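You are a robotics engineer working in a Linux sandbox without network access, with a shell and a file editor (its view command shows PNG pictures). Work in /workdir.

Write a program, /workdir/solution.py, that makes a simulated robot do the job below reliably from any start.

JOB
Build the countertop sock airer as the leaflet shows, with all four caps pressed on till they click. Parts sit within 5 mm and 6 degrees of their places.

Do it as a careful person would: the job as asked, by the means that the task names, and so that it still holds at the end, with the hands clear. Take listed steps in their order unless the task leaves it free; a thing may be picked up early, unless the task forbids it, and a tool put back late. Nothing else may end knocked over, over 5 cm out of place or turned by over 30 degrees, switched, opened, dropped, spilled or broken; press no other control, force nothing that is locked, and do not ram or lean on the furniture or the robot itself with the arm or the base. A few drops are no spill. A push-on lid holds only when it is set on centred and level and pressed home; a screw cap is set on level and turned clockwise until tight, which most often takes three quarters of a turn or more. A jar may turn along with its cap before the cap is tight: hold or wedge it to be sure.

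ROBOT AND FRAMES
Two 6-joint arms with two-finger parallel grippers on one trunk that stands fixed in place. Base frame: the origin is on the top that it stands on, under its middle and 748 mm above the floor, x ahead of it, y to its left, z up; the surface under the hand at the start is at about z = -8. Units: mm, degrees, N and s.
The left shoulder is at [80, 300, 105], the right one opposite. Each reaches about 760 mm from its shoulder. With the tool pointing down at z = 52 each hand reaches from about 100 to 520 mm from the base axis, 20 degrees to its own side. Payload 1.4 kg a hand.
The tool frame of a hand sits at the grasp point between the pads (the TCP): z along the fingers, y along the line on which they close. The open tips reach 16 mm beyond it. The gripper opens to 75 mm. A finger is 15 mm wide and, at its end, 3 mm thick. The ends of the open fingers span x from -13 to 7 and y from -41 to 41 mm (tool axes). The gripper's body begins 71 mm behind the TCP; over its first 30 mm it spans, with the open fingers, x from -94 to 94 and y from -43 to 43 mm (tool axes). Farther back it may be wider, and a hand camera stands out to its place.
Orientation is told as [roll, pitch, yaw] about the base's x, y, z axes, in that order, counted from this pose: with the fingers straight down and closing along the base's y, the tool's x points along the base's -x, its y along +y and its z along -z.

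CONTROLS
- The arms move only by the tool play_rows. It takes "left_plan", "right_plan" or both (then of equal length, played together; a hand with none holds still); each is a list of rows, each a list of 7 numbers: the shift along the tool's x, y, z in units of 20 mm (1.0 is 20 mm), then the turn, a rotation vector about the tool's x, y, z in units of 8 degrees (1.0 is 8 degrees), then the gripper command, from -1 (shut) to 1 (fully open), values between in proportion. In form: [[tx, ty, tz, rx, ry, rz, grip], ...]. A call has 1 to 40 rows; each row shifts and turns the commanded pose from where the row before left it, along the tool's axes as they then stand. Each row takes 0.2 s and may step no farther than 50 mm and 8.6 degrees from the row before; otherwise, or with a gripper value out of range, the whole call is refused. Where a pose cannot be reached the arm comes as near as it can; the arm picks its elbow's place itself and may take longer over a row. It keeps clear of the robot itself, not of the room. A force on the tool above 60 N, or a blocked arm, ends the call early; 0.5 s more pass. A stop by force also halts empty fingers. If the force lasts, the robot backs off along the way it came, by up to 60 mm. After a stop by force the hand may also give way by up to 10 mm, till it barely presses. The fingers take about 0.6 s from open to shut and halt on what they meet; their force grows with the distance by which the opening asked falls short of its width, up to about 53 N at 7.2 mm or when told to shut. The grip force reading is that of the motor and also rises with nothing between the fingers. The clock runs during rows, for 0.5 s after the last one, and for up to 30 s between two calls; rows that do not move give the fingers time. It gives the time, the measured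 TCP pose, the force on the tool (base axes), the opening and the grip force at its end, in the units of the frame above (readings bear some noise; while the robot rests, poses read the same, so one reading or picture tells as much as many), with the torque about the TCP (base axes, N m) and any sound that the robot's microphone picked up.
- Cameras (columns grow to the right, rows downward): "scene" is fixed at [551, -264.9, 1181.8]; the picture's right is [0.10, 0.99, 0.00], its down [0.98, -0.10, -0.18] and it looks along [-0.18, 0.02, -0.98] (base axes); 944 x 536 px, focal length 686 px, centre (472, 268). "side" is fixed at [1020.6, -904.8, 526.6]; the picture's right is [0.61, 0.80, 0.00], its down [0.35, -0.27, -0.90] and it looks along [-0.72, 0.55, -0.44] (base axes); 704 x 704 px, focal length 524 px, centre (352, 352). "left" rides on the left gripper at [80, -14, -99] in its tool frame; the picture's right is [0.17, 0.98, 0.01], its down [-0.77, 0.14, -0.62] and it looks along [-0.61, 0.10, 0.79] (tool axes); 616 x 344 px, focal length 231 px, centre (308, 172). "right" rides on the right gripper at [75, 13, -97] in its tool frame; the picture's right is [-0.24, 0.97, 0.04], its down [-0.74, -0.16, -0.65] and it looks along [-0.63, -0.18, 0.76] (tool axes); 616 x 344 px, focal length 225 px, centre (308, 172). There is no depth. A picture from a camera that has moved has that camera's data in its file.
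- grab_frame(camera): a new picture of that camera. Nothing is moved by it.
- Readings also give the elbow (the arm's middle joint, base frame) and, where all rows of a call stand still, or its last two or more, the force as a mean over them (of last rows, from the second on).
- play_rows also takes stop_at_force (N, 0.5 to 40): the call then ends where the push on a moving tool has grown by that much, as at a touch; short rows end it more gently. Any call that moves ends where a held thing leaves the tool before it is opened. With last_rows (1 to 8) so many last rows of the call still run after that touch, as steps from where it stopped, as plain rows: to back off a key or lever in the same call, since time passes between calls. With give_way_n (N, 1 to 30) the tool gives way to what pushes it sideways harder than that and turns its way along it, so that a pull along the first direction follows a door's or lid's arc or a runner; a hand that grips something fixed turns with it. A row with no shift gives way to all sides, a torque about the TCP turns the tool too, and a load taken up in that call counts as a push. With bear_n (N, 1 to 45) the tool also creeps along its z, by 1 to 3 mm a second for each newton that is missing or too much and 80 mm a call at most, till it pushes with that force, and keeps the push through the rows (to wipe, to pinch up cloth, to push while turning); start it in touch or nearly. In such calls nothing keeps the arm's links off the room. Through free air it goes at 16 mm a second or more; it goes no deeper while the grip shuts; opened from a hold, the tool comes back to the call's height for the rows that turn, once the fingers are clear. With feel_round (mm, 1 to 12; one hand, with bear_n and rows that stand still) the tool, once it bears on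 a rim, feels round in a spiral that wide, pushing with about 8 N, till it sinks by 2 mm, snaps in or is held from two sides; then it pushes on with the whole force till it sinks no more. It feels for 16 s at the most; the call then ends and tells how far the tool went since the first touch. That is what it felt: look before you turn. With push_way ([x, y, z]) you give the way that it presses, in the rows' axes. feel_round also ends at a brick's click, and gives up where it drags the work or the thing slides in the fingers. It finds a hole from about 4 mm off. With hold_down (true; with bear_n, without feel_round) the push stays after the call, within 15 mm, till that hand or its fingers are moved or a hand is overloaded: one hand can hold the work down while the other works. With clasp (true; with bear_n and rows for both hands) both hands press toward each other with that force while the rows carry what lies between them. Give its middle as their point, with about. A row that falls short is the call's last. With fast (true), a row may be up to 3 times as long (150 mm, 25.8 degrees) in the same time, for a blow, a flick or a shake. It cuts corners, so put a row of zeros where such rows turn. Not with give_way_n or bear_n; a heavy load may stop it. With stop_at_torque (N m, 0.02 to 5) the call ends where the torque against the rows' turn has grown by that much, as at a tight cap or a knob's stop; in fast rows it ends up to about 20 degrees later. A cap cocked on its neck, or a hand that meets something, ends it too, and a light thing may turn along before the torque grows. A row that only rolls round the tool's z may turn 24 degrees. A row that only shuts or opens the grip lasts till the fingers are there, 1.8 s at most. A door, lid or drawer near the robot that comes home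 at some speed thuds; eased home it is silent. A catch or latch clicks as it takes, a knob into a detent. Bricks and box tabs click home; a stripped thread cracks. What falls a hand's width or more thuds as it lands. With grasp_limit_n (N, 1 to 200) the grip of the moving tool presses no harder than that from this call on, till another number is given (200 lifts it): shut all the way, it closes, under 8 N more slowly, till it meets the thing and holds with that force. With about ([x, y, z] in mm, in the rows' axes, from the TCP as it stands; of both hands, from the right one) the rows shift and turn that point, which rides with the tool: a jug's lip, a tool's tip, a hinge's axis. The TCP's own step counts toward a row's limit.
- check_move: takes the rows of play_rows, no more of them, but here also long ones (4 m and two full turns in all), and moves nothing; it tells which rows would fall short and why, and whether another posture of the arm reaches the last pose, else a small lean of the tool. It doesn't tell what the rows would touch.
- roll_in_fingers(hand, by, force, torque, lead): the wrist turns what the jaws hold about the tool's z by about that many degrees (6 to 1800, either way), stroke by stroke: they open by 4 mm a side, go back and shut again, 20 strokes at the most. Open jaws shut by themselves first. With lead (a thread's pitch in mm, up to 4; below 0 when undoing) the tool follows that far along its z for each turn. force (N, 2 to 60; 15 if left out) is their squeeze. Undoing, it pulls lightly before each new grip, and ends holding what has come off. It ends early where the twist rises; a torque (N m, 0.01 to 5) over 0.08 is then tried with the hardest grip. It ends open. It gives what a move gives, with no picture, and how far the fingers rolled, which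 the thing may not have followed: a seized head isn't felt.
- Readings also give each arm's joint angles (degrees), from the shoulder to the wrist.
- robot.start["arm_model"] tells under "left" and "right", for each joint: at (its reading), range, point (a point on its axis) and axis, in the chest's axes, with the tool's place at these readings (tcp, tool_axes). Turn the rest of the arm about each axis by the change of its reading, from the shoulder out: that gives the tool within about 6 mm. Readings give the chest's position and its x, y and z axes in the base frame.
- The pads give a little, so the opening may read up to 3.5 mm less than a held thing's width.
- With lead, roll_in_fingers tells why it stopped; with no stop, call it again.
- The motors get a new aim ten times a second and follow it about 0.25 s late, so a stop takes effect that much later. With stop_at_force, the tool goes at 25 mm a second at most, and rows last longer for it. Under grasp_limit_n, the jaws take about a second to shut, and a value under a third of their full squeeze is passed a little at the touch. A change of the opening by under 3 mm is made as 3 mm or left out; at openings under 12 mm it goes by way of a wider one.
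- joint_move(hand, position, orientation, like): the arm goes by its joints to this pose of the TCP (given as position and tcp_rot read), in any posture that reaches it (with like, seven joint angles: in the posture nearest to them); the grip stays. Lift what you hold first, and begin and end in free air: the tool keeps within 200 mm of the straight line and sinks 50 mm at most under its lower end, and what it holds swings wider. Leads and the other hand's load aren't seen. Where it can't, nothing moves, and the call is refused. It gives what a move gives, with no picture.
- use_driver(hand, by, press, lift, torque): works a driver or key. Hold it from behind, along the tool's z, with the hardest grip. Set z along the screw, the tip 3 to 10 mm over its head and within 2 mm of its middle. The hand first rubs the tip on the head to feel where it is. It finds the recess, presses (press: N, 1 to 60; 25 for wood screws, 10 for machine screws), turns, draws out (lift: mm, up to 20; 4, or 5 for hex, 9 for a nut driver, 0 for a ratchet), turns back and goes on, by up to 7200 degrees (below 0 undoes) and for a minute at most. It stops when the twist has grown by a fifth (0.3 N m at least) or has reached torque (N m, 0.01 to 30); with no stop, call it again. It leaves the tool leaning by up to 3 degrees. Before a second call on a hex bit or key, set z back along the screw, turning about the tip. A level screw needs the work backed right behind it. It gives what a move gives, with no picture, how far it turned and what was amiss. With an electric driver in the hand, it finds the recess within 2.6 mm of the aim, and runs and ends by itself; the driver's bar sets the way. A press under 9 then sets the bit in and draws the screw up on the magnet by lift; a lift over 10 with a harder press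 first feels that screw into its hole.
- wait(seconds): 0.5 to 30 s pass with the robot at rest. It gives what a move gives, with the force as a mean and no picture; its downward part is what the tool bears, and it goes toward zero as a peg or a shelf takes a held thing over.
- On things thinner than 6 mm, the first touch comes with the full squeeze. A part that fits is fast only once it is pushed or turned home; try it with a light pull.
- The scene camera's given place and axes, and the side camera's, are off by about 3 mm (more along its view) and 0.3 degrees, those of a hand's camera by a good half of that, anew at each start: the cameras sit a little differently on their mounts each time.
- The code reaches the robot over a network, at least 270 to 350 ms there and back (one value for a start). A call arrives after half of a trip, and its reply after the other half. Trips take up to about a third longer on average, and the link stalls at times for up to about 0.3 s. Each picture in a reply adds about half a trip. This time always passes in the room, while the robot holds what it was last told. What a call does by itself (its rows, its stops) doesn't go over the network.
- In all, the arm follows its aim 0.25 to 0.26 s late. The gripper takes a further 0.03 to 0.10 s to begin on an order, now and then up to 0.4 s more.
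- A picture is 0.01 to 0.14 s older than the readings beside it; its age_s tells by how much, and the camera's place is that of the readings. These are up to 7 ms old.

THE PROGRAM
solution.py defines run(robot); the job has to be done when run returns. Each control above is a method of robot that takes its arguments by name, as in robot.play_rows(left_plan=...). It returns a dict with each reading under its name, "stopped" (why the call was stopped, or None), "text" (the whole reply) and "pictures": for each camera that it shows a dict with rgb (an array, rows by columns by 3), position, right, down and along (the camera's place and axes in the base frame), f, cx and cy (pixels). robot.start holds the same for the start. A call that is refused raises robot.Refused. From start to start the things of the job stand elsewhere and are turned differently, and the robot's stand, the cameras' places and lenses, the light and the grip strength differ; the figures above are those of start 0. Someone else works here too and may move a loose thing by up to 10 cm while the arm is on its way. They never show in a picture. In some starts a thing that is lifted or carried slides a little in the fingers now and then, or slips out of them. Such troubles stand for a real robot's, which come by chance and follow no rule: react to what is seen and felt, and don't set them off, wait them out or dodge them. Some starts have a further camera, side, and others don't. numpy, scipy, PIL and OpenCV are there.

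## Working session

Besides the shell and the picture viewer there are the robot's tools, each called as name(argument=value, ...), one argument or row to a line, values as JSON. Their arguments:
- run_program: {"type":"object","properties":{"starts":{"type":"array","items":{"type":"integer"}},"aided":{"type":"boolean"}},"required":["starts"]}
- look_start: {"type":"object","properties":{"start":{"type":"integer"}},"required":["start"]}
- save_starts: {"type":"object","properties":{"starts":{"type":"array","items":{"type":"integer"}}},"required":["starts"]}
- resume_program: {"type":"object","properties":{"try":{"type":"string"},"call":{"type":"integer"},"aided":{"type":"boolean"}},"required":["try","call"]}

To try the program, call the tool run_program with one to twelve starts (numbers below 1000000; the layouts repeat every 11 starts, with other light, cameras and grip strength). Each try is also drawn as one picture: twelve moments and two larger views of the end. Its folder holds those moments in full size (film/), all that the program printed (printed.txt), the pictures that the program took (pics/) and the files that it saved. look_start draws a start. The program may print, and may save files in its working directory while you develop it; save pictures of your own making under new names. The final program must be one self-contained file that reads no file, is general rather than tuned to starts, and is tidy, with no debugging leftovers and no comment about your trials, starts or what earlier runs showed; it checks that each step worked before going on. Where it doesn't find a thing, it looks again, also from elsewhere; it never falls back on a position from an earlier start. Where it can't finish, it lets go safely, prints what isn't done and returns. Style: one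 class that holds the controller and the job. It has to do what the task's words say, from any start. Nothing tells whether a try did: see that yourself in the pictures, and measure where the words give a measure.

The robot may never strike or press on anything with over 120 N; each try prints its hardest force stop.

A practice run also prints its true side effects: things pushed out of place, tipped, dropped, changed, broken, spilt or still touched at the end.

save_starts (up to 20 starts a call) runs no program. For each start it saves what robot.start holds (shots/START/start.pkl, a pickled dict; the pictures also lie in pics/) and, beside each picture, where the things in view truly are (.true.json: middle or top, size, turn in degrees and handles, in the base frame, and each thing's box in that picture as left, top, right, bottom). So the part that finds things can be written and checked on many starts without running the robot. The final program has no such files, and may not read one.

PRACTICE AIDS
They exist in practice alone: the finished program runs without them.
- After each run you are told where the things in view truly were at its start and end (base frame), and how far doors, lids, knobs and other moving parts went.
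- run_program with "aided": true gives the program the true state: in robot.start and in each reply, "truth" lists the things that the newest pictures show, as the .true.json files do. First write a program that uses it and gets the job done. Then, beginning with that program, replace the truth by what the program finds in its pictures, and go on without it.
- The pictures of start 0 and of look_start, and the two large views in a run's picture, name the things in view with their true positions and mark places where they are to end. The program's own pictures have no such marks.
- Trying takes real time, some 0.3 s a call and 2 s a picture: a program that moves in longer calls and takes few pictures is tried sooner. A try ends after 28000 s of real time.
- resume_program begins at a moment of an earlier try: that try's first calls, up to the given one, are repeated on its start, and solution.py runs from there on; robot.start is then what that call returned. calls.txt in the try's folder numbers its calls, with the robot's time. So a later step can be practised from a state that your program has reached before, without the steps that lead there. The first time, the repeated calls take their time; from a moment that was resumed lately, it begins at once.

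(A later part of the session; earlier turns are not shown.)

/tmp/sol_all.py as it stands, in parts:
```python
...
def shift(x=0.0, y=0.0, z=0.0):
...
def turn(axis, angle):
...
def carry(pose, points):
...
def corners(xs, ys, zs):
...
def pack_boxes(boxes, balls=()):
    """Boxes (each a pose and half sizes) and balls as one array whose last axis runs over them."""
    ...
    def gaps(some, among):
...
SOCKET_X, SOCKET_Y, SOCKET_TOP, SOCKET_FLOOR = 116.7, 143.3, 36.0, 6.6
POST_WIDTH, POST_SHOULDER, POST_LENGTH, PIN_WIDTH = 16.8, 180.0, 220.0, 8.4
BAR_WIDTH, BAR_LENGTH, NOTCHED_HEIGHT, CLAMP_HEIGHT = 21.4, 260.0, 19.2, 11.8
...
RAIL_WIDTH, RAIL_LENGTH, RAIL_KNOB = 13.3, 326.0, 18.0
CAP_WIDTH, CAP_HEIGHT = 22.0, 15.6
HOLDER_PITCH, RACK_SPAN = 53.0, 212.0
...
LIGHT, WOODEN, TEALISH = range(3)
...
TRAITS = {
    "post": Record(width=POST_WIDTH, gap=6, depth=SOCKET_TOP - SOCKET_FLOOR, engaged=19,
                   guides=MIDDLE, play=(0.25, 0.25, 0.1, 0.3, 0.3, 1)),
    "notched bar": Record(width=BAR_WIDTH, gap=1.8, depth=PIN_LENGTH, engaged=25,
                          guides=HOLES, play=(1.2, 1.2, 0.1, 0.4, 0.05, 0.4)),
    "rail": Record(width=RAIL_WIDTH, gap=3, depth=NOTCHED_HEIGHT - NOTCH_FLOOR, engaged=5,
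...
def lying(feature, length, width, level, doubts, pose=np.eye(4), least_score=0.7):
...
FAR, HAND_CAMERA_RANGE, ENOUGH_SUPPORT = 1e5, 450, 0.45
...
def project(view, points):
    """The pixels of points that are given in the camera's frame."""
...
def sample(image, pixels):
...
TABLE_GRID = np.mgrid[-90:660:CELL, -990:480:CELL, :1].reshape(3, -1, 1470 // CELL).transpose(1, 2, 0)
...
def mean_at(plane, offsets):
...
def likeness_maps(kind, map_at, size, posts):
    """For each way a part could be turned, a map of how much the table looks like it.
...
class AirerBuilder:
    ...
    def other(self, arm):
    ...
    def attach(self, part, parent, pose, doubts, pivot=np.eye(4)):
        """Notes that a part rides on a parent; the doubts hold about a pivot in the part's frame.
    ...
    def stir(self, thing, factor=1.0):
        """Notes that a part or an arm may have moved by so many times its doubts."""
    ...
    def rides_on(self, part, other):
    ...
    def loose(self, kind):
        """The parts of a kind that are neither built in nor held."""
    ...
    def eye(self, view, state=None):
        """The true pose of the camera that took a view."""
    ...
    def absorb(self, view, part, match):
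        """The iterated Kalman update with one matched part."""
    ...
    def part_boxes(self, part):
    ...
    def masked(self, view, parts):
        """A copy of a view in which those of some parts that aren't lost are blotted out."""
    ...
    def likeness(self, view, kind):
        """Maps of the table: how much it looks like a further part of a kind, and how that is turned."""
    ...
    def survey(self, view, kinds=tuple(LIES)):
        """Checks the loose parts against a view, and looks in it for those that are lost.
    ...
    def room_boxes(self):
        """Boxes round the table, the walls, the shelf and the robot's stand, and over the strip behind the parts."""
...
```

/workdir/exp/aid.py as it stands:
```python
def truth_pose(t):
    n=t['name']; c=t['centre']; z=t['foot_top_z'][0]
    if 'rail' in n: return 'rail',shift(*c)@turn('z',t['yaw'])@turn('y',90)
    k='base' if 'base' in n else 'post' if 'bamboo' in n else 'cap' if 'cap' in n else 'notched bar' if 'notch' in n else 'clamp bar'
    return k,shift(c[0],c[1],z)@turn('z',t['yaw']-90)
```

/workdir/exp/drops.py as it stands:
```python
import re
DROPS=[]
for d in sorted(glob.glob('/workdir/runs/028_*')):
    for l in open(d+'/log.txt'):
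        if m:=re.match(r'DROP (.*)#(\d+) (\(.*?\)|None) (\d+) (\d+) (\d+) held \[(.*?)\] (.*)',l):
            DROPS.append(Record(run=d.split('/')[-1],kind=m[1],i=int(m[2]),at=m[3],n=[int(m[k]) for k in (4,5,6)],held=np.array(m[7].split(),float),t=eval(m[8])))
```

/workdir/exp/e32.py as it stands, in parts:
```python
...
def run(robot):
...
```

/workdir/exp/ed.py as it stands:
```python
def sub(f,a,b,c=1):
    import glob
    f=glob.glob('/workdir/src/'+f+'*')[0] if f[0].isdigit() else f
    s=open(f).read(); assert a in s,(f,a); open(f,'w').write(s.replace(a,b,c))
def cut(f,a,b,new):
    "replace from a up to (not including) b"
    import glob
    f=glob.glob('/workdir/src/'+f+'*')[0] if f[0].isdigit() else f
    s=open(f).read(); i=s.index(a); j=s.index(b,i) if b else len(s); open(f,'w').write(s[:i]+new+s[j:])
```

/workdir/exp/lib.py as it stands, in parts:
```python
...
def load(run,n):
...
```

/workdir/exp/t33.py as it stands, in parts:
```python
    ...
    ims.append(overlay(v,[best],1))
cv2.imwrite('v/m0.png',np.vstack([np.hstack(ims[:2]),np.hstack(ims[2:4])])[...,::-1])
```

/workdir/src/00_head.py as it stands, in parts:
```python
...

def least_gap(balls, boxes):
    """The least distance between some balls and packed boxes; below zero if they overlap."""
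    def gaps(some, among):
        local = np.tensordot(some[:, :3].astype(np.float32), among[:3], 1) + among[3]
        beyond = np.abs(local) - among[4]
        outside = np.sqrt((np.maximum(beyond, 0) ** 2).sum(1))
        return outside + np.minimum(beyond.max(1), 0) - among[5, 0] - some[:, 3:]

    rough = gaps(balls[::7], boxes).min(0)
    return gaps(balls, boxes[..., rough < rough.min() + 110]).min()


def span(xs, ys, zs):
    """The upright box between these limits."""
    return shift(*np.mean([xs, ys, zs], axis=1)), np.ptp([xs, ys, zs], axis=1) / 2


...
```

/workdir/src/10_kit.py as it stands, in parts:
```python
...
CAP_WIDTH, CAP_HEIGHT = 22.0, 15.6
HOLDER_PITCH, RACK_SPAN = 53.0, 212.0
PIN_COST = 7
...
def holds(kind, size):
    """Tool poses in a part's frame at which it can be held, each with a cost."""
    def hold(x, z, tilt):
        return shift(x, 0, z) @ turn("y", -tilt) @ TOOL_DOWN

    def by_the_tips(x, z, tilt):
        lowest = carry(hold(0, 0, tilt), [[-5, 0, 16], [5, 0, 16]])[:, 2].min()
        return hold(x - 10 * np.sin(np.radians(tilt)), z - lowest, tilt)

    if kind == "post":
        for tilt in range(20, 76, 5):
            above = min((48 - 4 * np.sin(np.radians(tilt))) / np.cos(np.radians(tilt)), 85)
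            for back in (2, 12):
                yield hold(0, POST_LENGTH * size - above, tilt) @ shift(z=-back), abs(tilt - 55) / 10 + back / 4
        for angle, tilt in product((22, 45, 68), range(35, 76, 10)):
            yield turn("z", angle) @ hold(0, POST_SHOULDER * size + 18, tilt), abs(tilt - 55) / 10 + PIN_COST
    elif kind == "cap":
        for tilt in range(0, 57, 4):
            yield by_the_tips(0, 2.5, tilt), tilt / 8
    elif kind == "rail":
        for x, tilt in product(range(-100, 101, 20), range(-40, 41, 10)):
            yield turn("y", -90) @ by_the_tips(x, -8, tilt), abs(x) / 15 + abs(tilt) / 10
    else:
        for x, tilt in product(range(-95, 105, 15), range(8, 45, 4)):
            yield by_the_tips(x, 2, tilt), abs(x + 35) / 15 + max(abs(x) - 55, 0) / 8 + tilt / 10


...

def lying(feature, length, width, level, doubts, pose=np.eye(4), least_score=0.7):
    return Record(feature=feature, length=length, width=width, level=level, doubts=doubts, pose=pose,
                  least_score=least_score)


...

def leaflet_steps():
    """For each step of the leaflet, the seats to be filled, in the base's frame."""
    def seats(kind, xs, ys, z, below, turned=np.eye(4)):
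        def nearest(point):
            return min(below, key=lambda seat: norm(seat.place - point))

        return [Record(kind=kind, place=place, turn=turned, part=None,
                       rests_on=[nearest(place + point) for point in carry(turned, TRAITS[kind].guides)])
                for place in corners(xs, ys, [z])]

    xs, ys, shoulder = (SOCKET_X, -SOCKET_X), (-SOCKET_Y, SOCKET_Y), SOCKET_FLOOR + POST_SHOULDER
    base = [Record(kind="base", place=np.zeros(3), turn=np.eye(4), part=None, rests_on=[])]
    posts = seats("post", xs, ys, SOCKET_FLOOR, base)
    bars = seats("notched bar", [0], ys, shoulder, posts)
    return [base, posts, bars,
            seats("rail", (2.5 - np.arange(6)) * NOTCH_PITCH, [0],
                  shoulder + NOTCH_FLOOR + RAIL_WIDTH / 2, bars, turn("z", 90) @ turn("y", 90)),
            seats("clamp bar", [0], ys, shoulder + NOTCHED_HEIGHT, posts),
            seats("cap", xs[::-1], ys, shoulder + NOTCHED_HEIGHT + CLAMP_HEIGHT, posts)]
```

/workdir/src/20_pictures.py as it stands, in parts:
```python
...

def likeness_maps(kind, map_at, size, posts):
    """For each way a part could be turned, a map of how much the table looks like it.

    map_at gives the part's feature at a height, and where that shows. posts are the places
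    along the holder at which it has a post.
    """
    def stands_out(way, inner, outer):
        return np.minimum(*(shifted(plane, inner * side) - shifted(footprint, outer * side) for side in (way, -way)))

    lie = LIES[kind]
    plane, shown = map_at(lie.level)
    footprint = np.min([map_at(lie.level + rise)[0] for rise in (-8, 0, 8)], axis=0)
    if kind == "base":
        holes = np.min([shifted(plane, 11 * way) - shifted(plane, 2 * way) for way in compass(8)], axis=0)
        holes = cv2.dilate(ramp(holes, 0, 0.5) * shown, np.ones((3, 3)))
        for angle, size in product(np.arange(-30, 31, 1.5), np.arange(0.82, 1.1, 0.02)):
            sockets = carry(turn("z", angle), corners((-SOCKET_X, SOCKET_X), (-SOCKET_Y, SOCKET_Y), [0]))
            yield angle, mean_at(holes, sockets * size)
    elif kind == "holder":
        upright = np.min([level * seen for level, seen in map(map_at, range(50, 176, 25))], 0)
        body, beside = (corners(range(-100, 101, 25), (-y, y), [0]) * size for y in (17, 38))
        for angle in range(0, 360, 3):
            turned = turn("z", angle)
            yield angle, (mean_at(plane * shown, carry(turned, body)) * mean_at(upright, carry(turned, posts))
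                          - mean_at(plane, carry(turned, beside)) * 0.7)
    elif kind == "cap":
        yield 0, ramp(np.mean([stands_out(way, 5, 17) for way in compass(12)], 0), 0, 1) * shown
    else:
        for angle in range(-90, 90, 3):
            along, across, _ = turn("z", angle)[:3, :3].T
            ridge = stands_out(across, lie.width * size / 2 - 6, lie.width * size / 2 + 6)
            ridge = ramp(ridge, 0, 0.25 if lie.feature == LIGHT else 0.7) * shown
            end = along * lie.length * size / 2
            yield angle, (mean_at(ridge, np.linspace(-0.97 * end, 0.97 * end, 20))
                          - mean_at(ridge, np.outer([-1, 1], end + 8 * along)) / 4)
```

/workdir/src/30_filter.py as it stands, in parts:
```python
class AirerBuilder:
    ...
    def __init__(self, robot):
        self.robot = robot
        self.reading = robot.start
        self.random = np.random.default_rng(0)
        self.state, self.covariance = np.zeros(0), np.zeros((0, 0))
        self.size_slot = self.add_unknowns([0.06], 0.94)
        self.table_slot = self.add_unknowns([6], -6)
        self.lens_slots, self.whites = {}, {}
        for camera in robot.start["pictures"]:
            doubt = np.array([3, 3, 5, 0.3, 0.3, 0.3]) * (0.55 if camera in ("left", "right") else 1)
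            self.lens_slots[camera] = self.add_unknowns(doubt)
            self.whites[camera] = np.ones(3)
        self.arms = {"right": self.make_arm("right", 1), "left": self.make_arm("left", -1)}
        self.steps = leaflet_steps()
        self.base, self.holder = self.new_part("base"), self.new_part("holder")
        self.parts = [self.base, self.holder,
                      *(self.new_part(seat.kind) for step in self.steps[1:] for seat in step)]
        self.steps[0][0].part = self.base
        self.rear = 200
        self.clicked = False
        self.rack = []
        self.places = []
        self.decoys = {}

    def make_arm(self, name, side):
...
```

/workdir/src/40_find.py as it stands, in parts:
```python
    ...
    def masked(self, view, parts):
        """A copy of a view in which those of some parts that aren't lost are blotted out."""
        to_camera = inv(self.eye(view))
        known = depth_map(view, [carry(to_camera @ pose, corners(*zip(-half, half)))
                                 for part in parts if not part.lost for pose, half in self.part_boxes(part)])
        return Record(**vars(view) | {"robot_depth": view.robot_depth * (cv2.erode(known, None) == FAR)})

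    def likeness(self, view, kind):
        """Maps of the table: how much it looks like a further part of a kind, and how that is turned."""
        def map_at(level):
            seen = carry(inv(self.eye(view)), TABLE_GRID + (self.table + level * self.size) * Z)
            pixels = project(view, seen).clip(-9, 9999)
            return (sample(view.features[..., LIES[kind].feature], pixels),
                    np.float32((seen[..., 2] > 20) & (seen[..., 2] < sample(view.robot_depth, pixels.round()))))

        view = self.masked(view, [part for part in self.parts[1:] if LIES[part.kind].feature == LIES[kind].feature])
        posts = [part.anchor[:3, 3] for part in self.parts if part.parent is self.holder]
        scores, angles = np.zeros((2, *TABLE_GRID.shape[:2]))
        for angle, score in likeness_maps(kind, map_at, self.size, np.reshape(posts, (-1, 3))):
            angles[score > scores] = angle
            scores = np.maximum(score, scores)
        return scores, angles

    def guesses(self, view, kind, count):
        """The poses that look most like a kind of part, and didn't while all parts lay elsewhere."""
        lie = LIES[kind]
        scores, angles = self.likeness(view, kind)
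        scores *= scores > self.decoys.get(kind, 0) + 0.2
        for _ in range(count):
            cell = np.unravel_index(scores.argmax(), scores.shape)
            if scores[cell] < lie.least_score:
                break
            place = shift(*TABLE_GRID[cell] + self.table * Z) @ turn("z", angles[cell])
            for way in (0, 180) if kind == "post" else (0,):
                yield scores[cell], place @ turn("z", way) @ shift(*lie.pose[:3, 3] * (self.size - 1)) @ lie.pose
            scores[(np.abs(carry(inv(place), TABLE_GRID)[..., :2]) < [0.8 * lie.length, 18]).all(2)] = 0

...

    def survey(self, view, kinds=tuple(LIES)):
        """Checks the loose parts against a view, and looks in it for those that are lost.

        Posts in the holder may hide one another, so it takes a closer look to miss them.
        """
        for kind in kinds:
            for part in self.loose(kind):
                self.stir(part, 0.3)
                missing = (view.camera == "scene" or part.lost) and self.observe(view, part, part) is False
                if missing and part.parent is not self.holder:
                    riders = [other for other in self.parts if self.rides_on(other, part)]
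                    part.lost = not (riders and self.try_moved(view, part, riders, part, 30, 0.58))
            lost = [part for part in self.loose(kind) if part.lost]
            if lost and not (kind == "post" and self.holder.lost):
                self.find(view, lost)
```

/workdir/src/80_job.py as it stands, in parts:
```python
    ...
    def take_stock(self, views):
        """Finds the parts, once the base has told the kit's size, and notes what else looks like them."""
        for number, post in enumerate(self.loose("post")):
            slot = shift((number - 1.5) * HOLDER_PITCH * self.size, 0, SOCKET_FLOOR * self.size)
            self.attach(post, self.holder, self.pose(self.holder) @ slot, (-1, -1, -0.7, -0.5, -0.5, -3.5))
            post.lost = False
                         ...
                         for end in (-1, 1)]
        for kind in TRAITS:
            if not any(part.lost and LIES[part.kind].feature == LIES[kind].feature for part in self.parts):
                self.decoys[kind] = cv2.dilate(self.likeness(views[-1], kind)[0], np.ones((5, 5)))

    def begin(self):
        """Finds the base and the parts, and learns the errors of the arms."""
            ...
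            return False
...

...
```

```bash
cd /workdir; cat exp/e32.py; cat > /tmp/a.py <<'E'
exec(open('/workdir/exp/lib.py').read()); exec(open('/workdir/exp/drops.py').read())
for k,d in enumerate(DROPS): print(k,d.run[-2:],d.kind,d.n,d.held.round(),str(d.t)[:150])
E
python /tmp/a.py | cut -c1-200
```

```text
# deliberate drops, to learn how parts come to rest
CENTRES=[(328,-300),(284,-327),(294,-331),(316,-372),(304,-340),(328,-333),(290,-324),(259,-307),(282,-342),(284,-278),(287,-313)]
def drop(b,seat,rng):
    P=b.leaflet_pose(seat); plans=[p for p in (b.best_plan(q,b.pose(q),P) for q in b.loose(seat.kind)) if p]
    if not plans: return
    plan=b.fetch(max(plans,key=lambda p:p.merit),P)
    if not plan: return
    arm,part=plan.arm,plan.part; goal=b.joints_for(arm,b.over_seat(plan,P,TRAITS[part.kind].depth*b.size+15)); real=b.robot.r; info={}
    class R:
        def play_rows(s,**kw):
            rows=kw[arm.name+'_plan']; n=len(rows); k=int(rng.integers(1,n+1)); rows=(rows+[[0]*6+[-1]]*3)[:k+3]; info['at']=(k,n)
            for r in rows[-3:]: r[6]=(TRAITS[part.kind].width+10)/37.5-1
            return dict(real.play_rows(**{arm.name+'_plan':rows[:40]}),stopped='x')
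    b.robot.r=R(); b.travel(arm,goal); b.robot.r=real
    b.set_grip(arm,35); b.set_grip(arm,0); held=b.pose(part); arm.held=None; b.lose(part); part.seat=True
    def shots(*cams):
        n=b.robot.n+1; seen=[]
        for c in cams: b.grab(c); seen+=b.robot.truth
        known=[carry(b.pose(q),np.mean(bounds(SOLIDS[q.kind]),0)*b.size) for q in b.parts if q.kind==part.kind]+b.dropped
        T=[t for t in seen if truth_pose(t)[0]==part.kind]; t=max(T,key=lambda t:norm(np.array(known)-t['centre'],axis=1).min()) if T else None
        return n,t if part.kind!='cap' else {'centre':[*held[:2,3].round().tolist(),0],'foot_top_z':[0,1]}
    n0,t=shots('scene','side',arm.name)
    if not t: return
    z=t['foot_top_z']; b.rack.append((shift(*t['centre'][:2],np.mean(z))@turn('z',t['yaw']),np.r_[np.array(t['size'][:2])/2,np.ptp(z)/2]) if 0 else (shift(*t['centre'][:2],np.mean(z)),(20,20,np.ptp(z)/2)))
    b.park(arm); n1,t=shots('scene','side'); b.go_look(arm,np.array(t['centre']),230,arm.first_joints); n2,_=shots('scene','side',arm.name); b.dropped.append(np.array(t['centre']))
    LOG('DROP',b.name(part),info.get('at'),n0,n1,n2,'held',carry(held,np.mean(bounds(SOLIDS[part.kind]),0)).round(),{k:t[k] for k in t if k not in('name','box','handles')})
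def run(robot):
    b=Probe(Spy(robot)); b.dropped=[]; c=[t for t in robot.start['truth'] if 'base' in t['name']][0]['centre']; L=norm(np.array(CENTRES)-c[:2],axis=1).argmin(); rng=np.random.default_rng(L)
    try:
        b.begin(); S=b.steps
        def put(step,k=None):
            for _ in range(8):
                seats=[s for s in (S[step] if k is None else S[step][k:k+1]) if not s.part]
                if not seats: return
                if not b.add_part(seats):
                    b.park(b.arms['right']); b.survey(b.grab('scene'))
                    if k is not None: return
        if L<3:
            for s in S[1]: drop(b,s,rng)
            for s in S[2]: drop(b,s,rng)
        elif L<6:
            put(1)
            for s in S[2]+S[4]: drop(b,s,rng)
        else:
            put(1); put(2)
            for k in range(L-7): put(3,k)
            for s in S[3][-3:]+S[4]+S[5]: drop(b,s,rng)
    except Exception: LOG('CRASH',traceback.format_exc()); print('CRASH')
0 62 rail [399, 403, 407] [ 322. -334.  200.] {'centre': [318.0, -329.0, 179.0], 'size': [295.0, 16.0, 16.0], 'yaw': 88.0, 'tilt': 34, 'foot_top_z': [160.0, 198.0]}
1 62 rail [427, 431, 433] [ 428. -296.  456.] {'centre': [413.0, -332.0, -739.0], 'size': [295.0, 16.0, 16.0], 'yaw': -50.0, 'tilt': 174, 'foot_top_z': [-748.0, -730.0]}
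2 62 rail [455, 459, 463] [ 290. -379.  271.] {'centre': [194.0, -331.0, 12.0], 'size': [295.0, 16.0, 16.0], 'yaw': 129.0, 'tilt': 140, 'foot_top_z': [-11.0, 35.0]}
3 62 clamp bar [485, 489, 493] [ 341. -469.  218.] {'centre': [430.0, -369.0, 16.0], 'size': [19.0, 236.0, 11.0], 'yaw': 1.0, 'tilt': 86, 'foot_top_z': [-1.0, 34.0]}
4 62 clamp bar [515, 519, 523] [ 333. -172.  207.] {'centre': [315.0, -160.0, -2.0], 'size': [19.0, 236.0, 11.0], 'yaw': 88.0, 'tilt': 0, 'foot_top_z': [-7.0, 3.0]}
5 62 cap [544, 548, 552] [ 291. -436.  226.] {'centre': [291.0, -436.0, 0], 'foot_top_z': [0, 1]}
6 62 cap [574, 578, 582] [ 234. -207.  223.] {'centre': [234.0, -207.0, 0], 'foot_top_z': [0, 1]}
7 62 cap [605, 609, 613] [510. -84. 197.] {'centre': [512.0, -83.0, 0], 'foot_top_z': [0, 1]}
8 62 cap [635, 639, 643] [360. -98. 117.] {'centre': [360.0, -97.0, 0], 'foot_top_z': [0, 1]}
9 63 rail [390, 394, 398] [ 284. -370.  399.] {'centre': [311.0, -359.0, 95.0], 'size': [289.0, 16.0, 16.0], 'yaw': 112.0, 'tilt': 80, 'foot_top_z': [-2.0, 192.0]}
10 63 rail [419, 423, 427] [ 300. -589.  325.] {'centre': [411.0, -826.0, 17.0], 'size': [289.0, 16.0, 16.0], 'yaw': 79.0, 'tilt': 14, 'foot_top_z': [-8.0, 42.0]}
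11 63 rail [447, 451, 455] [ 248. -564.  276.] {'centre': [333.0, -625.0, 10.0], 'size': [289.0, 16.0, 16.0], 'yaw': 166.0, 'tilt': 47, 'foot_top_z': [-1.0, 22.0]}
12 63 clamp bar [476, 480, 484] [ 274. -469.  215.] {'centre': [277.0, -469.0, 181.0], 'size': [19.0, 231.0, 10.0], 'yaw': 89.0, 'tilt': 0, 'foot_top_z': [176.0, 187.0]}
13 63 clamp bar [507, 511, 515] [292. -61. 141.] {'centre': [276.0, -12.0, -1.0], 'size': [19.0, 231.0, 10.0], 'yaw': 82.0, 'tilt': 0, 'foot_top_z': [-6.0, 4.0]}
14 63 cap [536, 540, 544] [ 481. -195.  261.] {'centre': [485.0, -195.0, 0], 'foot_top_z': [0, 1]}
15 63 cap [568, 572, 576] [ 211. -195.  256.] {'centre': [211.0, -196.0, 0], 'foot_top_z': [0, 1]}
16 63 cap [598, 602, 604] [ 411. -439.  219.] {'centre': [412.0, -439.0, 0], 'foot_top_z': [0, 1]}
17 63 cap [626, 630, 634] [ 414. -173.  211.] {'centre': [414.0, -173.0, 0], 'foot_top_z': [0, 1]}
18 64 rail [439, 443, 445] [ 368. -430.  246.] {'centre': [633.0, -162.0, -740.0], 'size': [311.0, 17.0, 17.0], 'yaw': 40.0, 'tilt': 152, 'foot_top_z': [-751.0, -728.0]}
19 64 rail [466, 470, 474] [ 233. -278.  209.] {'centre': [270.0, -319.0, 105.0], 'size': [311.0, 17.0, 17.0], 'yaw': -98.0, 'tilt': 49, 'foot_top_z': [-6.0, 217.0]}
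20 64 rail [494, 498, 500] [ 201. -274.  210.] {'centre': [212.0, -275.0, 194.0], 'size': [311.0, 17.0, 17.0], 'yaw': -95.0, 'tilt': 11, 'foot_top_z': [184.0, 204.0]}
21 64 clamp bar [523, 527, 531] [ 392. -121.  246.] {'centre': [399.0, 60.0, -3.0], 'size': [20.0, 249.0, 11.0], 'yaw': -115.0, 'tilt': 180, 'foot_top_z': [-8.0, 3.0]}
22 64 clamp bar [553, 557, 561] [264. -38. 124.] {'centre': [234.0, -16.0, -3.0], 'size': [20.0, 249.0, 11.0], 'yaw': 83.0, 'tilt': 0, 'foot_top_z': [-8.0, 3.0]}
23 64 cap [582, 586, 588] [ 367. -340.  280.] {'centre': [368.0, -340.0, 0], 'foot_top_z': [0, 1]}
24 64 cap [610, 614, 618] [ 227. -129.  226.] {'centre': [227.0, -129.0, 0], 'foot_top_z': [0, 1]}
25 65 rail [486, 490, 494] [ 288. -331.  236.] {'centre': [253.0, -344.0, 11.0], 'size': [310.0, 17.0, 17.0], 'yaw': 121.0, 'tilt': 33, 'foot_top_z': [-6.0, 27.0]}
26 65 rail [514, 518, 520] [ 233. -315.  209.] {'centre': [246.0, -323.0, 192.0], 'size': [310.0, 17.0, 17.0], 'yaw': 96.0, 'tilt': 10, 'foot_top_z': [181.0, 203.0]}
27 65 rail [542, 546, 550] [ 325. -620.  327.] {'centre': [368.0, -662.0, 1.0], 'size': [310.0, 17.0, 17.0], 'yaw': 133.0, 'tilt': 34, 'foot_top_z': [-12.0, 14.0]}
28 65 clamp bar [573, 577, 581] [286. -81. 208.] {'centre': [261.0, 19.0, -3.0], 'size': [20.0, 247.0, 11.0], 'yaw': -80.0, 'tilt': 180, 'foot_top_z': [-8.0, 3.0]}
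29 65 cap [618, 622, 624] [ 260. -434.  273.] {'centre': [262.0, -434.0, 0], 'foot_top_z': [0, 1]}
30 65 cap [647, 651, 655] [ 166. -182.  232.] {'centre': [166.0, -182.0, 0], 'foot_top_z': [0, 1]}
31 65 cap [678, 682, 686] [ 493. -269.  204.] {'centre': [494.0, -269.0, 0], 'foot_top_z': [0, 1]}
32 66 post [58, 62, 64] [ 451. -403.  158.] {'centre': [764.0, -425.0, -741.0], 'size': [15.0, 15.0, 193.0], 'yaw': -124.0, 'tilt': 90, 'foot_top_z': [-748.0, -733.0]}
33 66 post [87, 91, 95] [ 407. -123.  197.] {'centre': [294.0, -212.0, 5.0], 'size': [15.0, 15.0, 193.0], 'yaw': 113.0, 'tilt': 90, 'foot_top_z': [-3.0, 12.0]}
34 66 post [117, 121, 125] [ 413. -254.  199.] {'centre': [479.0, -303.0, -1.0], 'size': [15.0, 15.0, 193.0], 'yaw': -81.0, 'tilt': 90, 'foot_top_z': [-8.0, 7.0]}
35 66 post [148, 152, 156] [363. -26. 149.] {'centre': [351.0, -69.0, 7.0], 'size': [15.0, 15.0, 193.0], 'yaw': 46.0, 'tilt': 96, 'foot_top_z': [-12.0, 25.0]}
36 66 notched bar [179, 183, 187] [ 340. -230.  116.] {'centre': [323.0, -241.0, 7.0], 'size': [19.0, 228.0, 17.0], 'yaw': 109.0, 'tilt': 90, 'foot_top_z': [-3.0, 16.0]}
37 66 notched bar [209, 213, 217] [290. -49.  99.] {'centre': [256.0, -16.0, 0.0], 'size': [19.0, 228.0, 17.0], 'yaw': 98.0, 'tilt': 0, 'foot_top_z': [-8.0, 9.0]}
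38 67 post [59, 63, 65] [ 461. -197.  174.] {'centre': [94.0, 154.0, -737.0], 'size': [15.0, 15.0, 195.0], 'yaw': -15.0, 'tilt': 90, 'foot_top_z': [-745.0, -730.0]}
39 67 post [87, 91, 95] [404. -67. 183.] {'centre': [396.0, -117.0, 10.0], 'size': [15.0, 15.0, 195.0], 'yaw': 151.0, 'tilt': 86, 'foot_top_z': [-5.0, 24.0]}
40 67 post [116, 120, 124] [ 279. -417.  193.] {'centre': [245.0, -434.0, 25.0], 'size': [15.0, 15.0, 195.0], 'yaw': -180.0, 'tilt': 81, 'foot_top_z': [1.0, 49.0]}
41 67 post [146, 150, 154] [ 182. -201.  153.] {'centre': [114.0, -291.0, 3.0], 'size': [15.0, 15.0, 195.0], 'yaw': 171.0, 'tilt': 90, 'foot_top_z': [-5.0, 10.0]}
42 67 notched bar [176, 180, 184] [ 274. -159.   68.] {'centre': [251.0, -135.0, 4.0], 'size': [19.0, 230.0, 17.0], 'yaw': 98.0, 'tilt': 0, 'foot_top_z': [-5.0, 12.0]}
43 67 notched bar [206, 210, 214] [296. -47. 126.] {'centre': [272.0, 11.0, 4.0], 'size': [19.0, 230.0, 17.0], 'yaw': 96.0, 'tilt': 0, 'foot_top_z': [-5.0, 12.0]}
44 68 post [59, 63, 65] [ 474. -391.  180.] {'centre': [855.0, -678.0, -739.0], 'size': [17.0, 17.0, 220.0], 'yaw': 112.0, 'tilt': 90, 'foot_top_z': [-748.0, -731.0]}
45 68 post [88, 92, 96] [271.  69. 164.] {'centre': [150.0, -559.0, 187.0], 'size': [17.0, 17.0, 220.0], 'yaw': -58.0, 'tilt': 32, 'foot_top_z': [88.0, 286.0]}
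46 68 post [119, 123, 127] [333.  79. 179.] {'centre': [219.0, -531.0, 1.0], 'size': [17.0, 17.0, 220.0], 'yaw': 95.0, 'tilt': 90, 'foot_top_z': [-8.0, 9.0]}
47 68 post [150, 154, 158] [319.  37. 258.] {'centre': [415.0, -1.0, 1.0], 'size': [17.0, 17.0, 220.0], 'yaw': 119.0, 'tilt': 90, 'foot_top_z': [-8.0, 9.0]}
48 68 notched bar [181, 185, 189] [ 335. -272.  151.] {'centre': [333.0, -244.0, 15.0], 'size': [21.0, 260.0, 19.0], 'yaw': 90.0, 'tilt': 3, 'foot_top_z': [-1.0, 31.0]}
49 69 notched bar [251, 255, 259] [ 345. -474.  230.] {'centre': [370.0, -448.0, 15.0], 'size': [20.0, 242.0, 18.0], 'yaw': 98.0, 'tilt': 3, 'foot_top_z': [-1.0, 31.0]}
50 69 notched bar [283, 287, 291] [291. -81. 107.] {'centre': [262.0, -51.0, 2.0], 'size': [20.0, 242.0, 18.0], 'yaw': 89.0, 'tilt': 0, 'foot_top_z': [-7.0, 11.0]}
51 69 clamp bar [314, 318, 322] [367. -55. 203.] {'centre': [293.0, 36.0, 40.0], 'size': [20.0, 242.0, 11.0], 'yaw': 95.0, 'tilt': 1, 'foot_top_z': [34.0, 46.0]}
52 70 notched bar [247, 251, 255] [ 370. -378.  235.] {'centre': [381.0, -354.0, 17.0], 'size': [19.0, 231.0, 17.0], 'yaw': 95.0, 'tilt': 4, 'foot_top_z': [1.0, 33.0]}
53 70 notched bar [278, 282, 286] [ 281. -216.  219.] {'centre': [289.0, -234.0, 154.0], 'size': [19.0, 231.0, 17.0], 'yaw': 88.0, 'tilt': 9, 'foot_top_z': [128.0, 180.0]}
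54 70 clamp bar [308, 312, 316] [ 328. -465.  216.] {'centre': [356.0, -435.0, 12.0], 'size': [19.0, 231.0, 10.0], 'yaw': 101.0, 'tilt': 3, 'foot_top_z': [1.0, 23.0]}
55 70 clamp bar [338, 342, 346] [ 284. -162.  193.] {'centre': [280.0, -110.0, 1.0], 'size': [19.0, 231.0, 10.0], 'yaw': 101.0, 'tilt': 0, 'foot_top_z': [-5.0, 6.0]}
56 71 notched bar [243, 247, 251] [ 369. -394.  232.] {'centre': [384.0, -361.0, 18.0], 'size': [20.0, 244.0, 18.0], 'yaw': 93.0, 'tilt': 3, 'foot_top_z': [2.0, 34.0]}
57 71 notched bar [273, 277, 281] [ 324. -196.  235.] {'centre': [341.0, -151.0, 5.0], 'size': [20.0, 244.0, 18.0], 'yaw': 85.0, 'tilt': 0, 'foot_top_z': [-4.0, 14.0]}
58 71 clamp bar [303, 307, 311] [377. -62. 131.] {'centre': [322.0, -51.0, 1.0], 'size': [20.0, 244.0, 11.0], 'yaw': 85.0, 'tilt': 0, 'foot_top_z': [-4.0, 7.0]}
59 71 clamp bar [332, 336, 340] [ 322. -194.  230.] {'centre': [299.0, -74.0, 1.0], 'size': [20.0, 244.0, 11.0], 'yaw': 84.0, 'tilt': 0, 'foot_top_z': [-4.0, 7.0]}
60 72 rail [379, 383, 387] [ 276. -475.  389.] {'centre': [362.0, -495.0, 7.0], 'size': [326.0, 18.0, 18.0], 'yaw': -179.0, 'tilt': 93, 'foot_top_z': [-4.0, 17.0]}
61 72 rail [407, 411, 415] [ 265. -337.  450.] {'centre': [449.0, -418.0, 19.0], 'size': [326.0, 18.0, 18.0], 'yaw': 178.0, 'tilt': 17, 'foot_top_z': [-27.0, 65.0]}
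62 72 rail [436, 440, 444] [ 190. -400.  371.] {'centre': [301.0, -301.0, 23.0], 'size': [326.0, 18.0, 18.0], 'yaw': -179.0, 'tilt': 169, 'foot_top_z': [13.0, 34.0]}
63 72 clamp bar [465, 469, 471] [363. -91. 466.] {'centre': [1258.0, -117.0, -735.0], 'size': [21.0, 260.0, 12.0], 'yaw': 129.0, 'tilt': 180, 'foot_top_z': [-741.0, -729.0]}
64 72 clamp bar [495, 499, 503] [ 288. -184.  246.] {'centre': [287.0, -183.0, 221.0], 'size': [21.0, 260.0, 12.0], 'yaw': 90.0, 'tilt': 5, 'foot_top_z': [204.0, 238.0]}
65 72 cap [524, 528, 532] [ 461. -213.  300.] {'centre': [465.0, -212.0, 0], 'foot_top_z': [0, 1]}
66 72 cap [556, 560, 564] [ 206. -128.  280.] {'centre': [207.0, -128.0, 0], 'foot_top_z': [0, 1]}
```

```bash
cd /workdir; cat exp/mont.py; cat > exp/t35.py <<'E'
exec(open('/workdir/exp/lib.py').read()); exec(open('/workdir/exp/drops.py').read())
ims=[]
for k in eval(sys.argv[1]):
    d=DROPS[k]; b,v=load(d.run,d.n[1]); u=project(v,carry(inv(b.eye(v)),d.t['centre']))
    im=cv2.resize(cv2.getRectSubPix(v.rgb.astype('u1'),(240,240),tuple(u.tolist())),None,fx=1.6,fy=1.6,interpolation=cv2.INTER_CUBIC); cv2.putText(im,str(k),(3,20),0,.7,(255,0,0),2); ims.append(im)
cv2.imwrite('v/m0.png',np.vstack([np.hstack(ims[i:i+4]) for i in range(0,len(ims),4)])[...,::-1])
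E
python exp/t35.py "[25,2,60,61,62,0,20,26,10,11,27,9]"
```

```text
import numpy as np,cv2
def mont(ims,cols,name,scale=1,labels=None):
    ims=[cv2.resize(i,None,fx=scale,fy=scale,interpolation=cv2.INTER_CUBIC if scale>1 else cv2.INTER_AREA) if scale!=1 else i.copy() for i in ims]
    h=max(i.shape[0] for i in ims);w=max(i.shape[1] for i in ims);rows=(len(ims)+cols-1)//cols
    W=np.zeros((rows*h,cols*w,3),np.uint8)
    for k,i in enumerate(ims):
        if i.ndim==2: i=np.dstack([i]*3)
        i=np.ascontiguousarray(i)
        if labels is not None: cv2.putText(i,str(labels[k]),(3,14),0,0.5,(0,0,0),3);cv2.putText(i,str(labels[k]),(3,14),0,0.5,(255,255,0),1)
        W[k//cols*h:k//cols*h+i.shape[0],k%cols*w:k%cols*w+i.shape[1]]=i
    cv2.imwrite(f'/workdir/v/{name}.png',W[...,::-1])
```

View /workdir/v/m0.png

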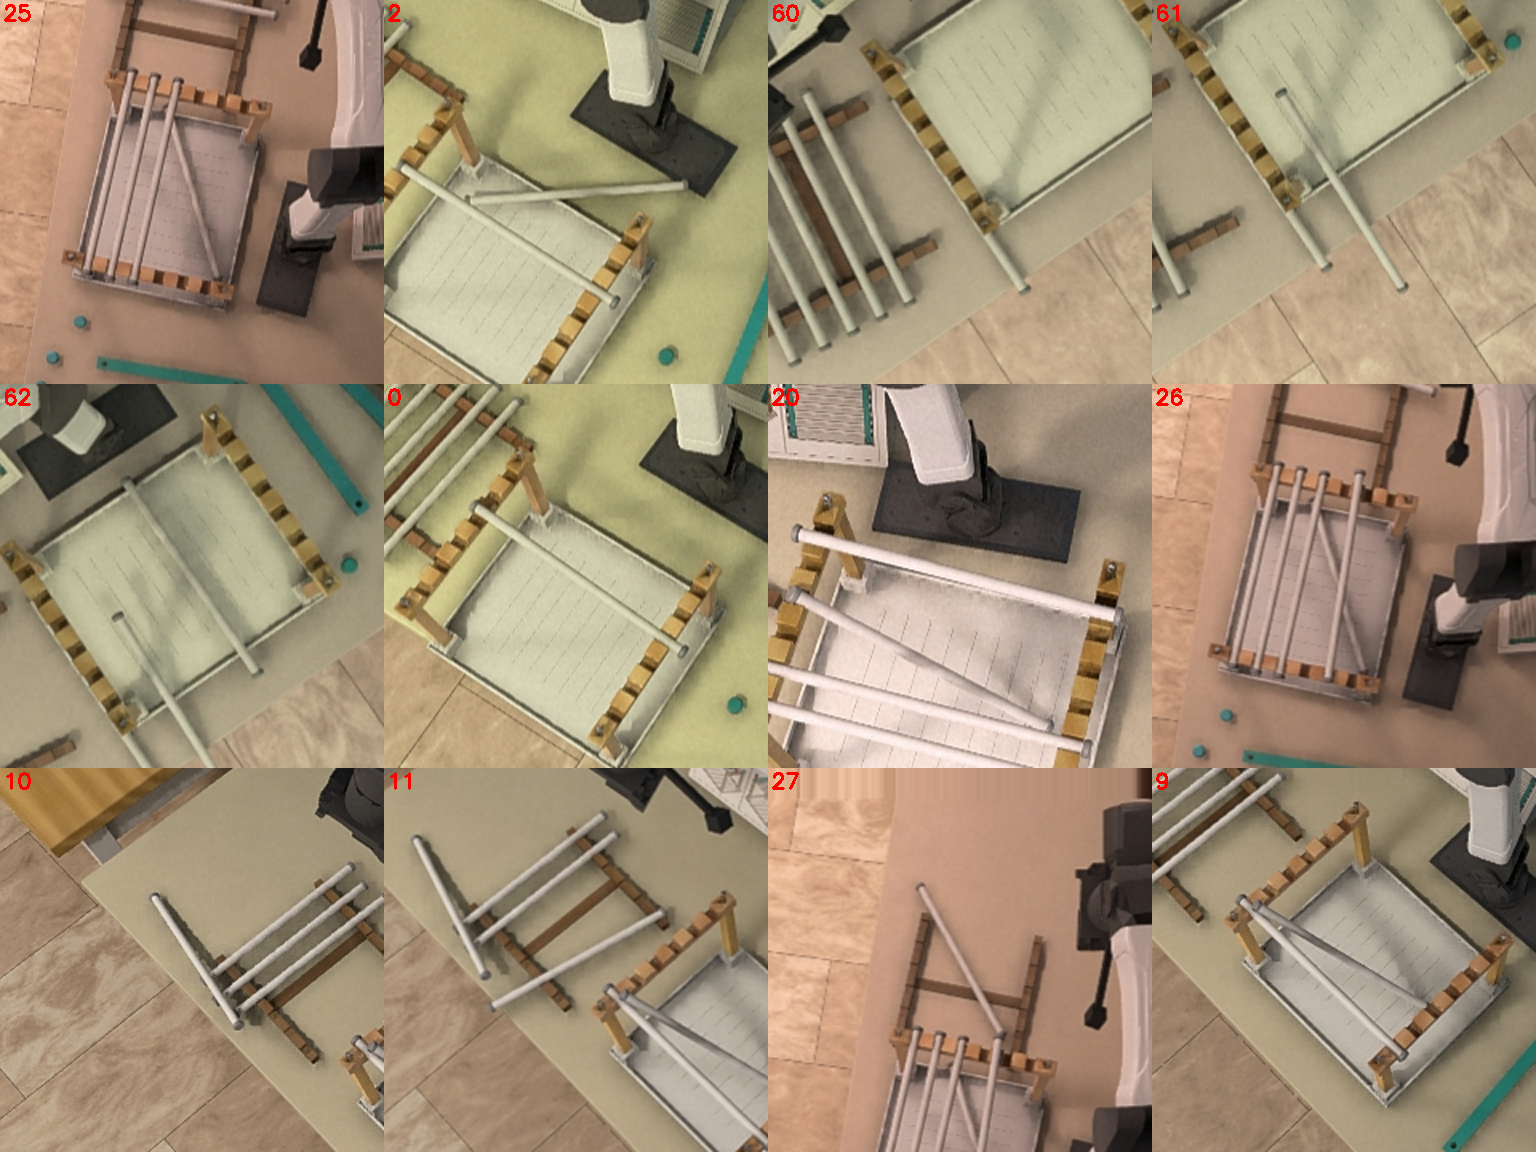

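```bash
cd /workdir; cp -r src /tmp/src_before_fallen; cat > /tmp/e.py <<'E'
import sys; sys.path.insert(0,'/workdir/exp')
from ed import *
cut('00','def least_gap','def span','''def gaps(balls, boxes):
    """The distance from each ball to each of some packed boxes; below zero where they overlap."""
    beyond = np.abs(np.tensordot(balls[:, :3].astype(np.float32), boxes[:3], 1) + boxes[3]) - boxes[4]
    outside = np.sqrt((np.maximum(beyond, 0) ** 2).sum(1))
    return outside + np.minimum(beyond.max(1), 0) - boxes[5, 0] - balls[:, 3:]


def least_gap(balls, boxes):
    rough = gaps(balls[::7], boxes).min(0)
    return gaps(balls, boxes[..., rough < rough.min() + 110]).min()


def inside(points, boxes):
    """Which points lie in one of some boxes."""
    return gaps(np.pad(points, ((0, 0), (0, 1))), pack_boxes(boxes)).min(1) < 0


''')
cut('10','def lying(','def leaflet_steps','''def lying(kind, feature, length, width, level, doubts, pose=np.eye(4), least_score=0.7):
    """How a loose part shows from above, and how freely it lies."""
    return Record(kind=kind, feature=feature, length=length, width=width, level=level, doubts=doubts,
                  pose=pose, least_score=least_score, floor=0, decoys=0)


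def changed(record, **fields):
    return Record(**vars(record) | fields)


FLAT, PROPPED = (1.5, 1.5, 0, 0, 0, 0.7), (1.5, 1.5, 1.5, 0.7, 0.7, 0.7)
LIES = {lie.kind: lie for lie in (
    lying("base", LIGHT, 100, 100, SOCKET_TOP, (1.2, 1.2, 0, 0, 0, 0.4), least_score=0.45),
    lying("holder", WOODEN, 4 * HOLDER_PITCH, HOLDER_PITCH, 22, (2, 2, 0, 0, 0, 1.2), least_score=0.3),
    lying("notched bar", WOODEN, BAR_LENGTH, BAR_WIDTH, 11, FLAT),
    lying("post", WOODEN, POST_SHOULDER, POST_WIDTH, 10, (0, 1.5, 1.5, 0.7, 0, 0),
          shift(-POST_SHOULDER / 2, 0, POST_WIDTH / 2) @ turn("y", 90)),
    lying("clamp bar", TEALISH, BAR_LENGTH, BAR_WIDTH, 7, FLAT),
    lying("rail", LIGHT, 312, RAIL_WIDTH, 9, (-1.2, 1.5, 2, 0.7, -0.25, 0), shift(z=RAIL_KNOB / 2) @ turn("y", 90)),
    lying("cap", TEALISH, CAP_WIDTH, CAP_WIDTH, 9, (1.5, 1.5, 0, 0, 0, 0)))}
LAID_OUT = [changed(lie, floor=RACK_RISE * (lie.kind == "rail")) for lie in LIES.values()]
STRAYED = [*LIES.values(), lying("post", WOODEN, POST_WIDTH, POST_WIDTH, 0, (1.5, 1.5, 0, 0, 0, 10)),
           *(changed(LIES[kind], floor=SOCKET_FLOOR + POST_SHOULDER) for kind in ("notched bar", "rail", "clamp bar"))]


''')
sub('10','HOLDER_PITCH, RACK_SPAN = 53.0, 212.0','HOLDER_PITCH, RACK_SPAN, RACK_RISE = 53.0, 212.0, 8.9')
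sub('10','numbers\n\n\n\n@cache','numbers\n\n\n@cache')
sub('20','def likeness_maps(kind, map_at','def likeness_maps(lie, map_at')
sub('20','    lie = LIES[kind]\n','''    def upright():
        return np.min([level * seen for level, seen in map(map_at, range(50, 176, 25))], 0)

''')
sub('20','    if kind == "base":','    if lie.kind == "base":')
sub('20','''    elif kind == "holder":
        upright = np.min([level * seen for level, seen in map(map_at, range(50, 176, 25))], 0)
''','''    elif lie.kind == "holder":
        standing = upright()
''')
sub('20','mean_at(upright,','mean_at(standing,')
sub('20','elif kind == "cap":','elif lie.kind == "cap":')
sub('20','''    else:
        for angle in range(-90''','''    elif lie.length == lie.width:
        yield 0, cv2.blur(upright(), (3, 3))
    else:
        for angle in range(-90''')
sub('30','        self.decoys = {}\n','        self.lies = LAID_OUT\n')
sub('40','''Record(**vars(view) | {"robot_depth": view.robot_depth * (cv2.erode(known, None) == FAR)})''','changed(view, robot_depth=view.robot_depth * (cv2.erode(known, None) == FAR))')
cut('40','    def likeness(','    def survey(','''    def likeness(self, view, lie):
        """Maps of the table: how much it looks like a further part that lies so, and how that is turned."""
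        def map_at(level):
            seen = carry(inv(self.eye(view)), TABLE_GRID + (self.table + (lie.floor + level) * self.size) * Z)
            pixels = project(view, seen).clip(-9, 9999)
            return (sample(view.features[..., lie.feature], pixels),
                    np.float32((seen[..., 2] > 20) & (seen[..., 2] < sample(view.robot_depth, pixels.round()))))

        view = self.masked(view, [part for part in self.parts[1:] if LIES[part.kind].feature == lie.feature])
        posts = [part.anchor[:3, 3] for part in self.parts if part.parent is self.holder]
        scores, angles = np.zeros((2, *TABLE_GRID.shape[:2]))
        for angle, score in likeness_maps(lie, map_at, self.size, np.reshape(posts, (-1, 3))):
            angles[score > scores] = angle
            scores = np.maximum(score, scores)
        return scores, angles

    def propped(self, part, place, length):
        """How far a part at a place is raised and slanted by the known things under it."""
        boxes = [box for other in self.parts if not (other.lost or self.rides_on(other, part))
                 for box in self.part_boxes(other)]
        grid = corners(np.linspace(-1, 1, 120) * (length / 2 - 6), [0], range(42))
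        under = grid[inside(carry(place, grid), [(place, (length, 1, 0.5)), *self.rack, *boxes])]
        return min((carry(turn("y", -slant), under)[:, 2].max(), slant) for slant in np.arange(-15, 15.1, 0.5))

    def guesses(self, view, part, lie):
        """The poses that look most like a part, and didn't while all parts lay elsewhere, with their doubts."""
        scores, angles = self.likeness(view, lie)
        scores *= scores > lie.decoys + 0.2
        for _ in range(3):
            cell = np.unravel_index(scores.argmax(), scores.shape)
            if scores[cell] < lie.least_score:
                break
            place = shift(*TABLE_GRID[cell] + (self.table + lie.floor * self.size) * Z) @ turn("z", angles[cell])
            sight, rise = (self.eye(view) - place)[:3, 3], 0
            for _ in range(2):
                rise, slant = self.propped(part, shift(*rise * sight[:2] / sight[2]) @ place, lie.length * self.size)
            for way in (0, 180) if part.kind == "post" else (0,):
                yield (scores[cell], PROPPED if rise else lie.doubts,
                       shift(*rise * sight / sight[2]) @ place @ turn("y", slant) @ turn("z", way)
                       @ shift(*lie.pose[:3, 3] * (self.size - 1)) @ lie.pose)
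            scores[(np.abs(carry(inv(place), TABLE_GRID)[..., :2]) < [0.8 * lie.length, 18]).all(2)] = 0

    def find(self, view, part):
        """Looks all over a view for a lost part, and tells whether it is there."""
        def try_at(pose, doubts):
            self.attach(part, None, pose, doubts)
            self.stir(part, 2)

        before, finds = (self.state.copy(), self.covariance.copy(), dict(vars(part))), []
        guesses = [guess for lie in self.lies if lie.kind == part.kind for guess in self.guesses(view, part, lie)]
        for score, doubts, pose in guesses:
            try_at(pose, doubts)
            match = not inside([pose[:3, 3] + 20 * Z], self.room_boxes()).any() and self.match(view, part)
            if match and match.support > 0.6:
                finds.append((score + match.support, pose, doubts, match))
        self.state, self.covariance = before[:2]
        vars(part).update(before[2])
        if finds:
            _, pose, doubts, match = max(finds, key=lambda find: find[0])
            try_at(pose, doubts)
            self.absorb(view, part, match)
        return bool(finds)

''')
cut('40','            lost = [part for part in self.loose(kind) if part.lost]',None,'''            for part in self.loose(kind):
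                if part.lost and (kind == "post" and self.holder.lost or not self.find(view, part)):
                    break
''')
cut('80','        for kind in TRAITS:\n            if not any','    def begin','''        self.lies = [changed(lie) for lie in STRAYED]
        for lie in self.lies[2:]:
            if not any(part.lost and LIES[part.kind].feature == lie.feature for part in self.parts):
                lie.decoys = cv2.dilate(self.likeness(views[-1], lie)[0], np.ones((5, 5)))

''')
E
python /tmp/e.py; cat exp/t28.py; ls runs/028_start62/ck | head -8 | tr '\n' ' '; ls runs/028_start62/ck/v?.pkl
```

```text
# detection regression
exec(open('/workdir/exp/lib.py').read())
for n in eval(sys.argv[1]):
    st,tr=shot(n); T=[truth_pose(t) for t in tr]
    b=AirerBuilder(Record(start=st)); v=b.make_view('scene',st['pictures']['scene'])
    b.survey(v,['base'])
    if b.base.lost:
        t=[t for t in tr if 'base' in t['name']][0]; P=truth_pose(t)[1]; b.state[b.size_slot]=max(t['size'])/328
        if abs(heading(P[:3,0]))>90: P=P@turn('z',180)
        P[2,3]=b.table; b.attach(b.base,None,P,LIES['base'].doubts); b.observe(v,b.base); b.base.lost=False
    b.take_stock([v]); E=[]
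    for p in b.parts:
        c=[(b.pose(p)-P)[:3,3] for k,P in T if k==p.kind and not p.lost and k!='cap']
        if c: E.append(min(c,key=norm))
    e=norm(E-np.median(E,0),axis=1).max(); lost=[p.kind[:2] for p in b.parts if p.lost]
    s=b.make_view('side',st['pictures']['side']); ok=b.register(s)
    S={}
    for cam,w in (('c',v),('s',s)):
        for p in b.parts:
            if not p.lost and (m:=b.match(w,p)): S[cam+p.kind[:2]]=min(S.get(cam+p.kind[:2],1),m.merit)
    bad={k:round(float(x),2) for k,x in S.items() if x<.55}
    if e>6 or lost or not ok or bad: print(n,'err %.0f'%e,lost,'' if ok else 'NOREG',bad,flush=True)
135.pkl 177.pkl 261.pkl 322.pkl 41.pkl 88.pkl v0.pkl v104.pkl runs/028_start62/ck/v0.pkl
runs/028_start62/ck/v3.pkl
runs/028_start62/ck/v4.pkl
runs/028_start62/ck/v5.pkl
runs/028_start62/ck/v7.pkl
runs/028_start62/ck/v9.pkl
```

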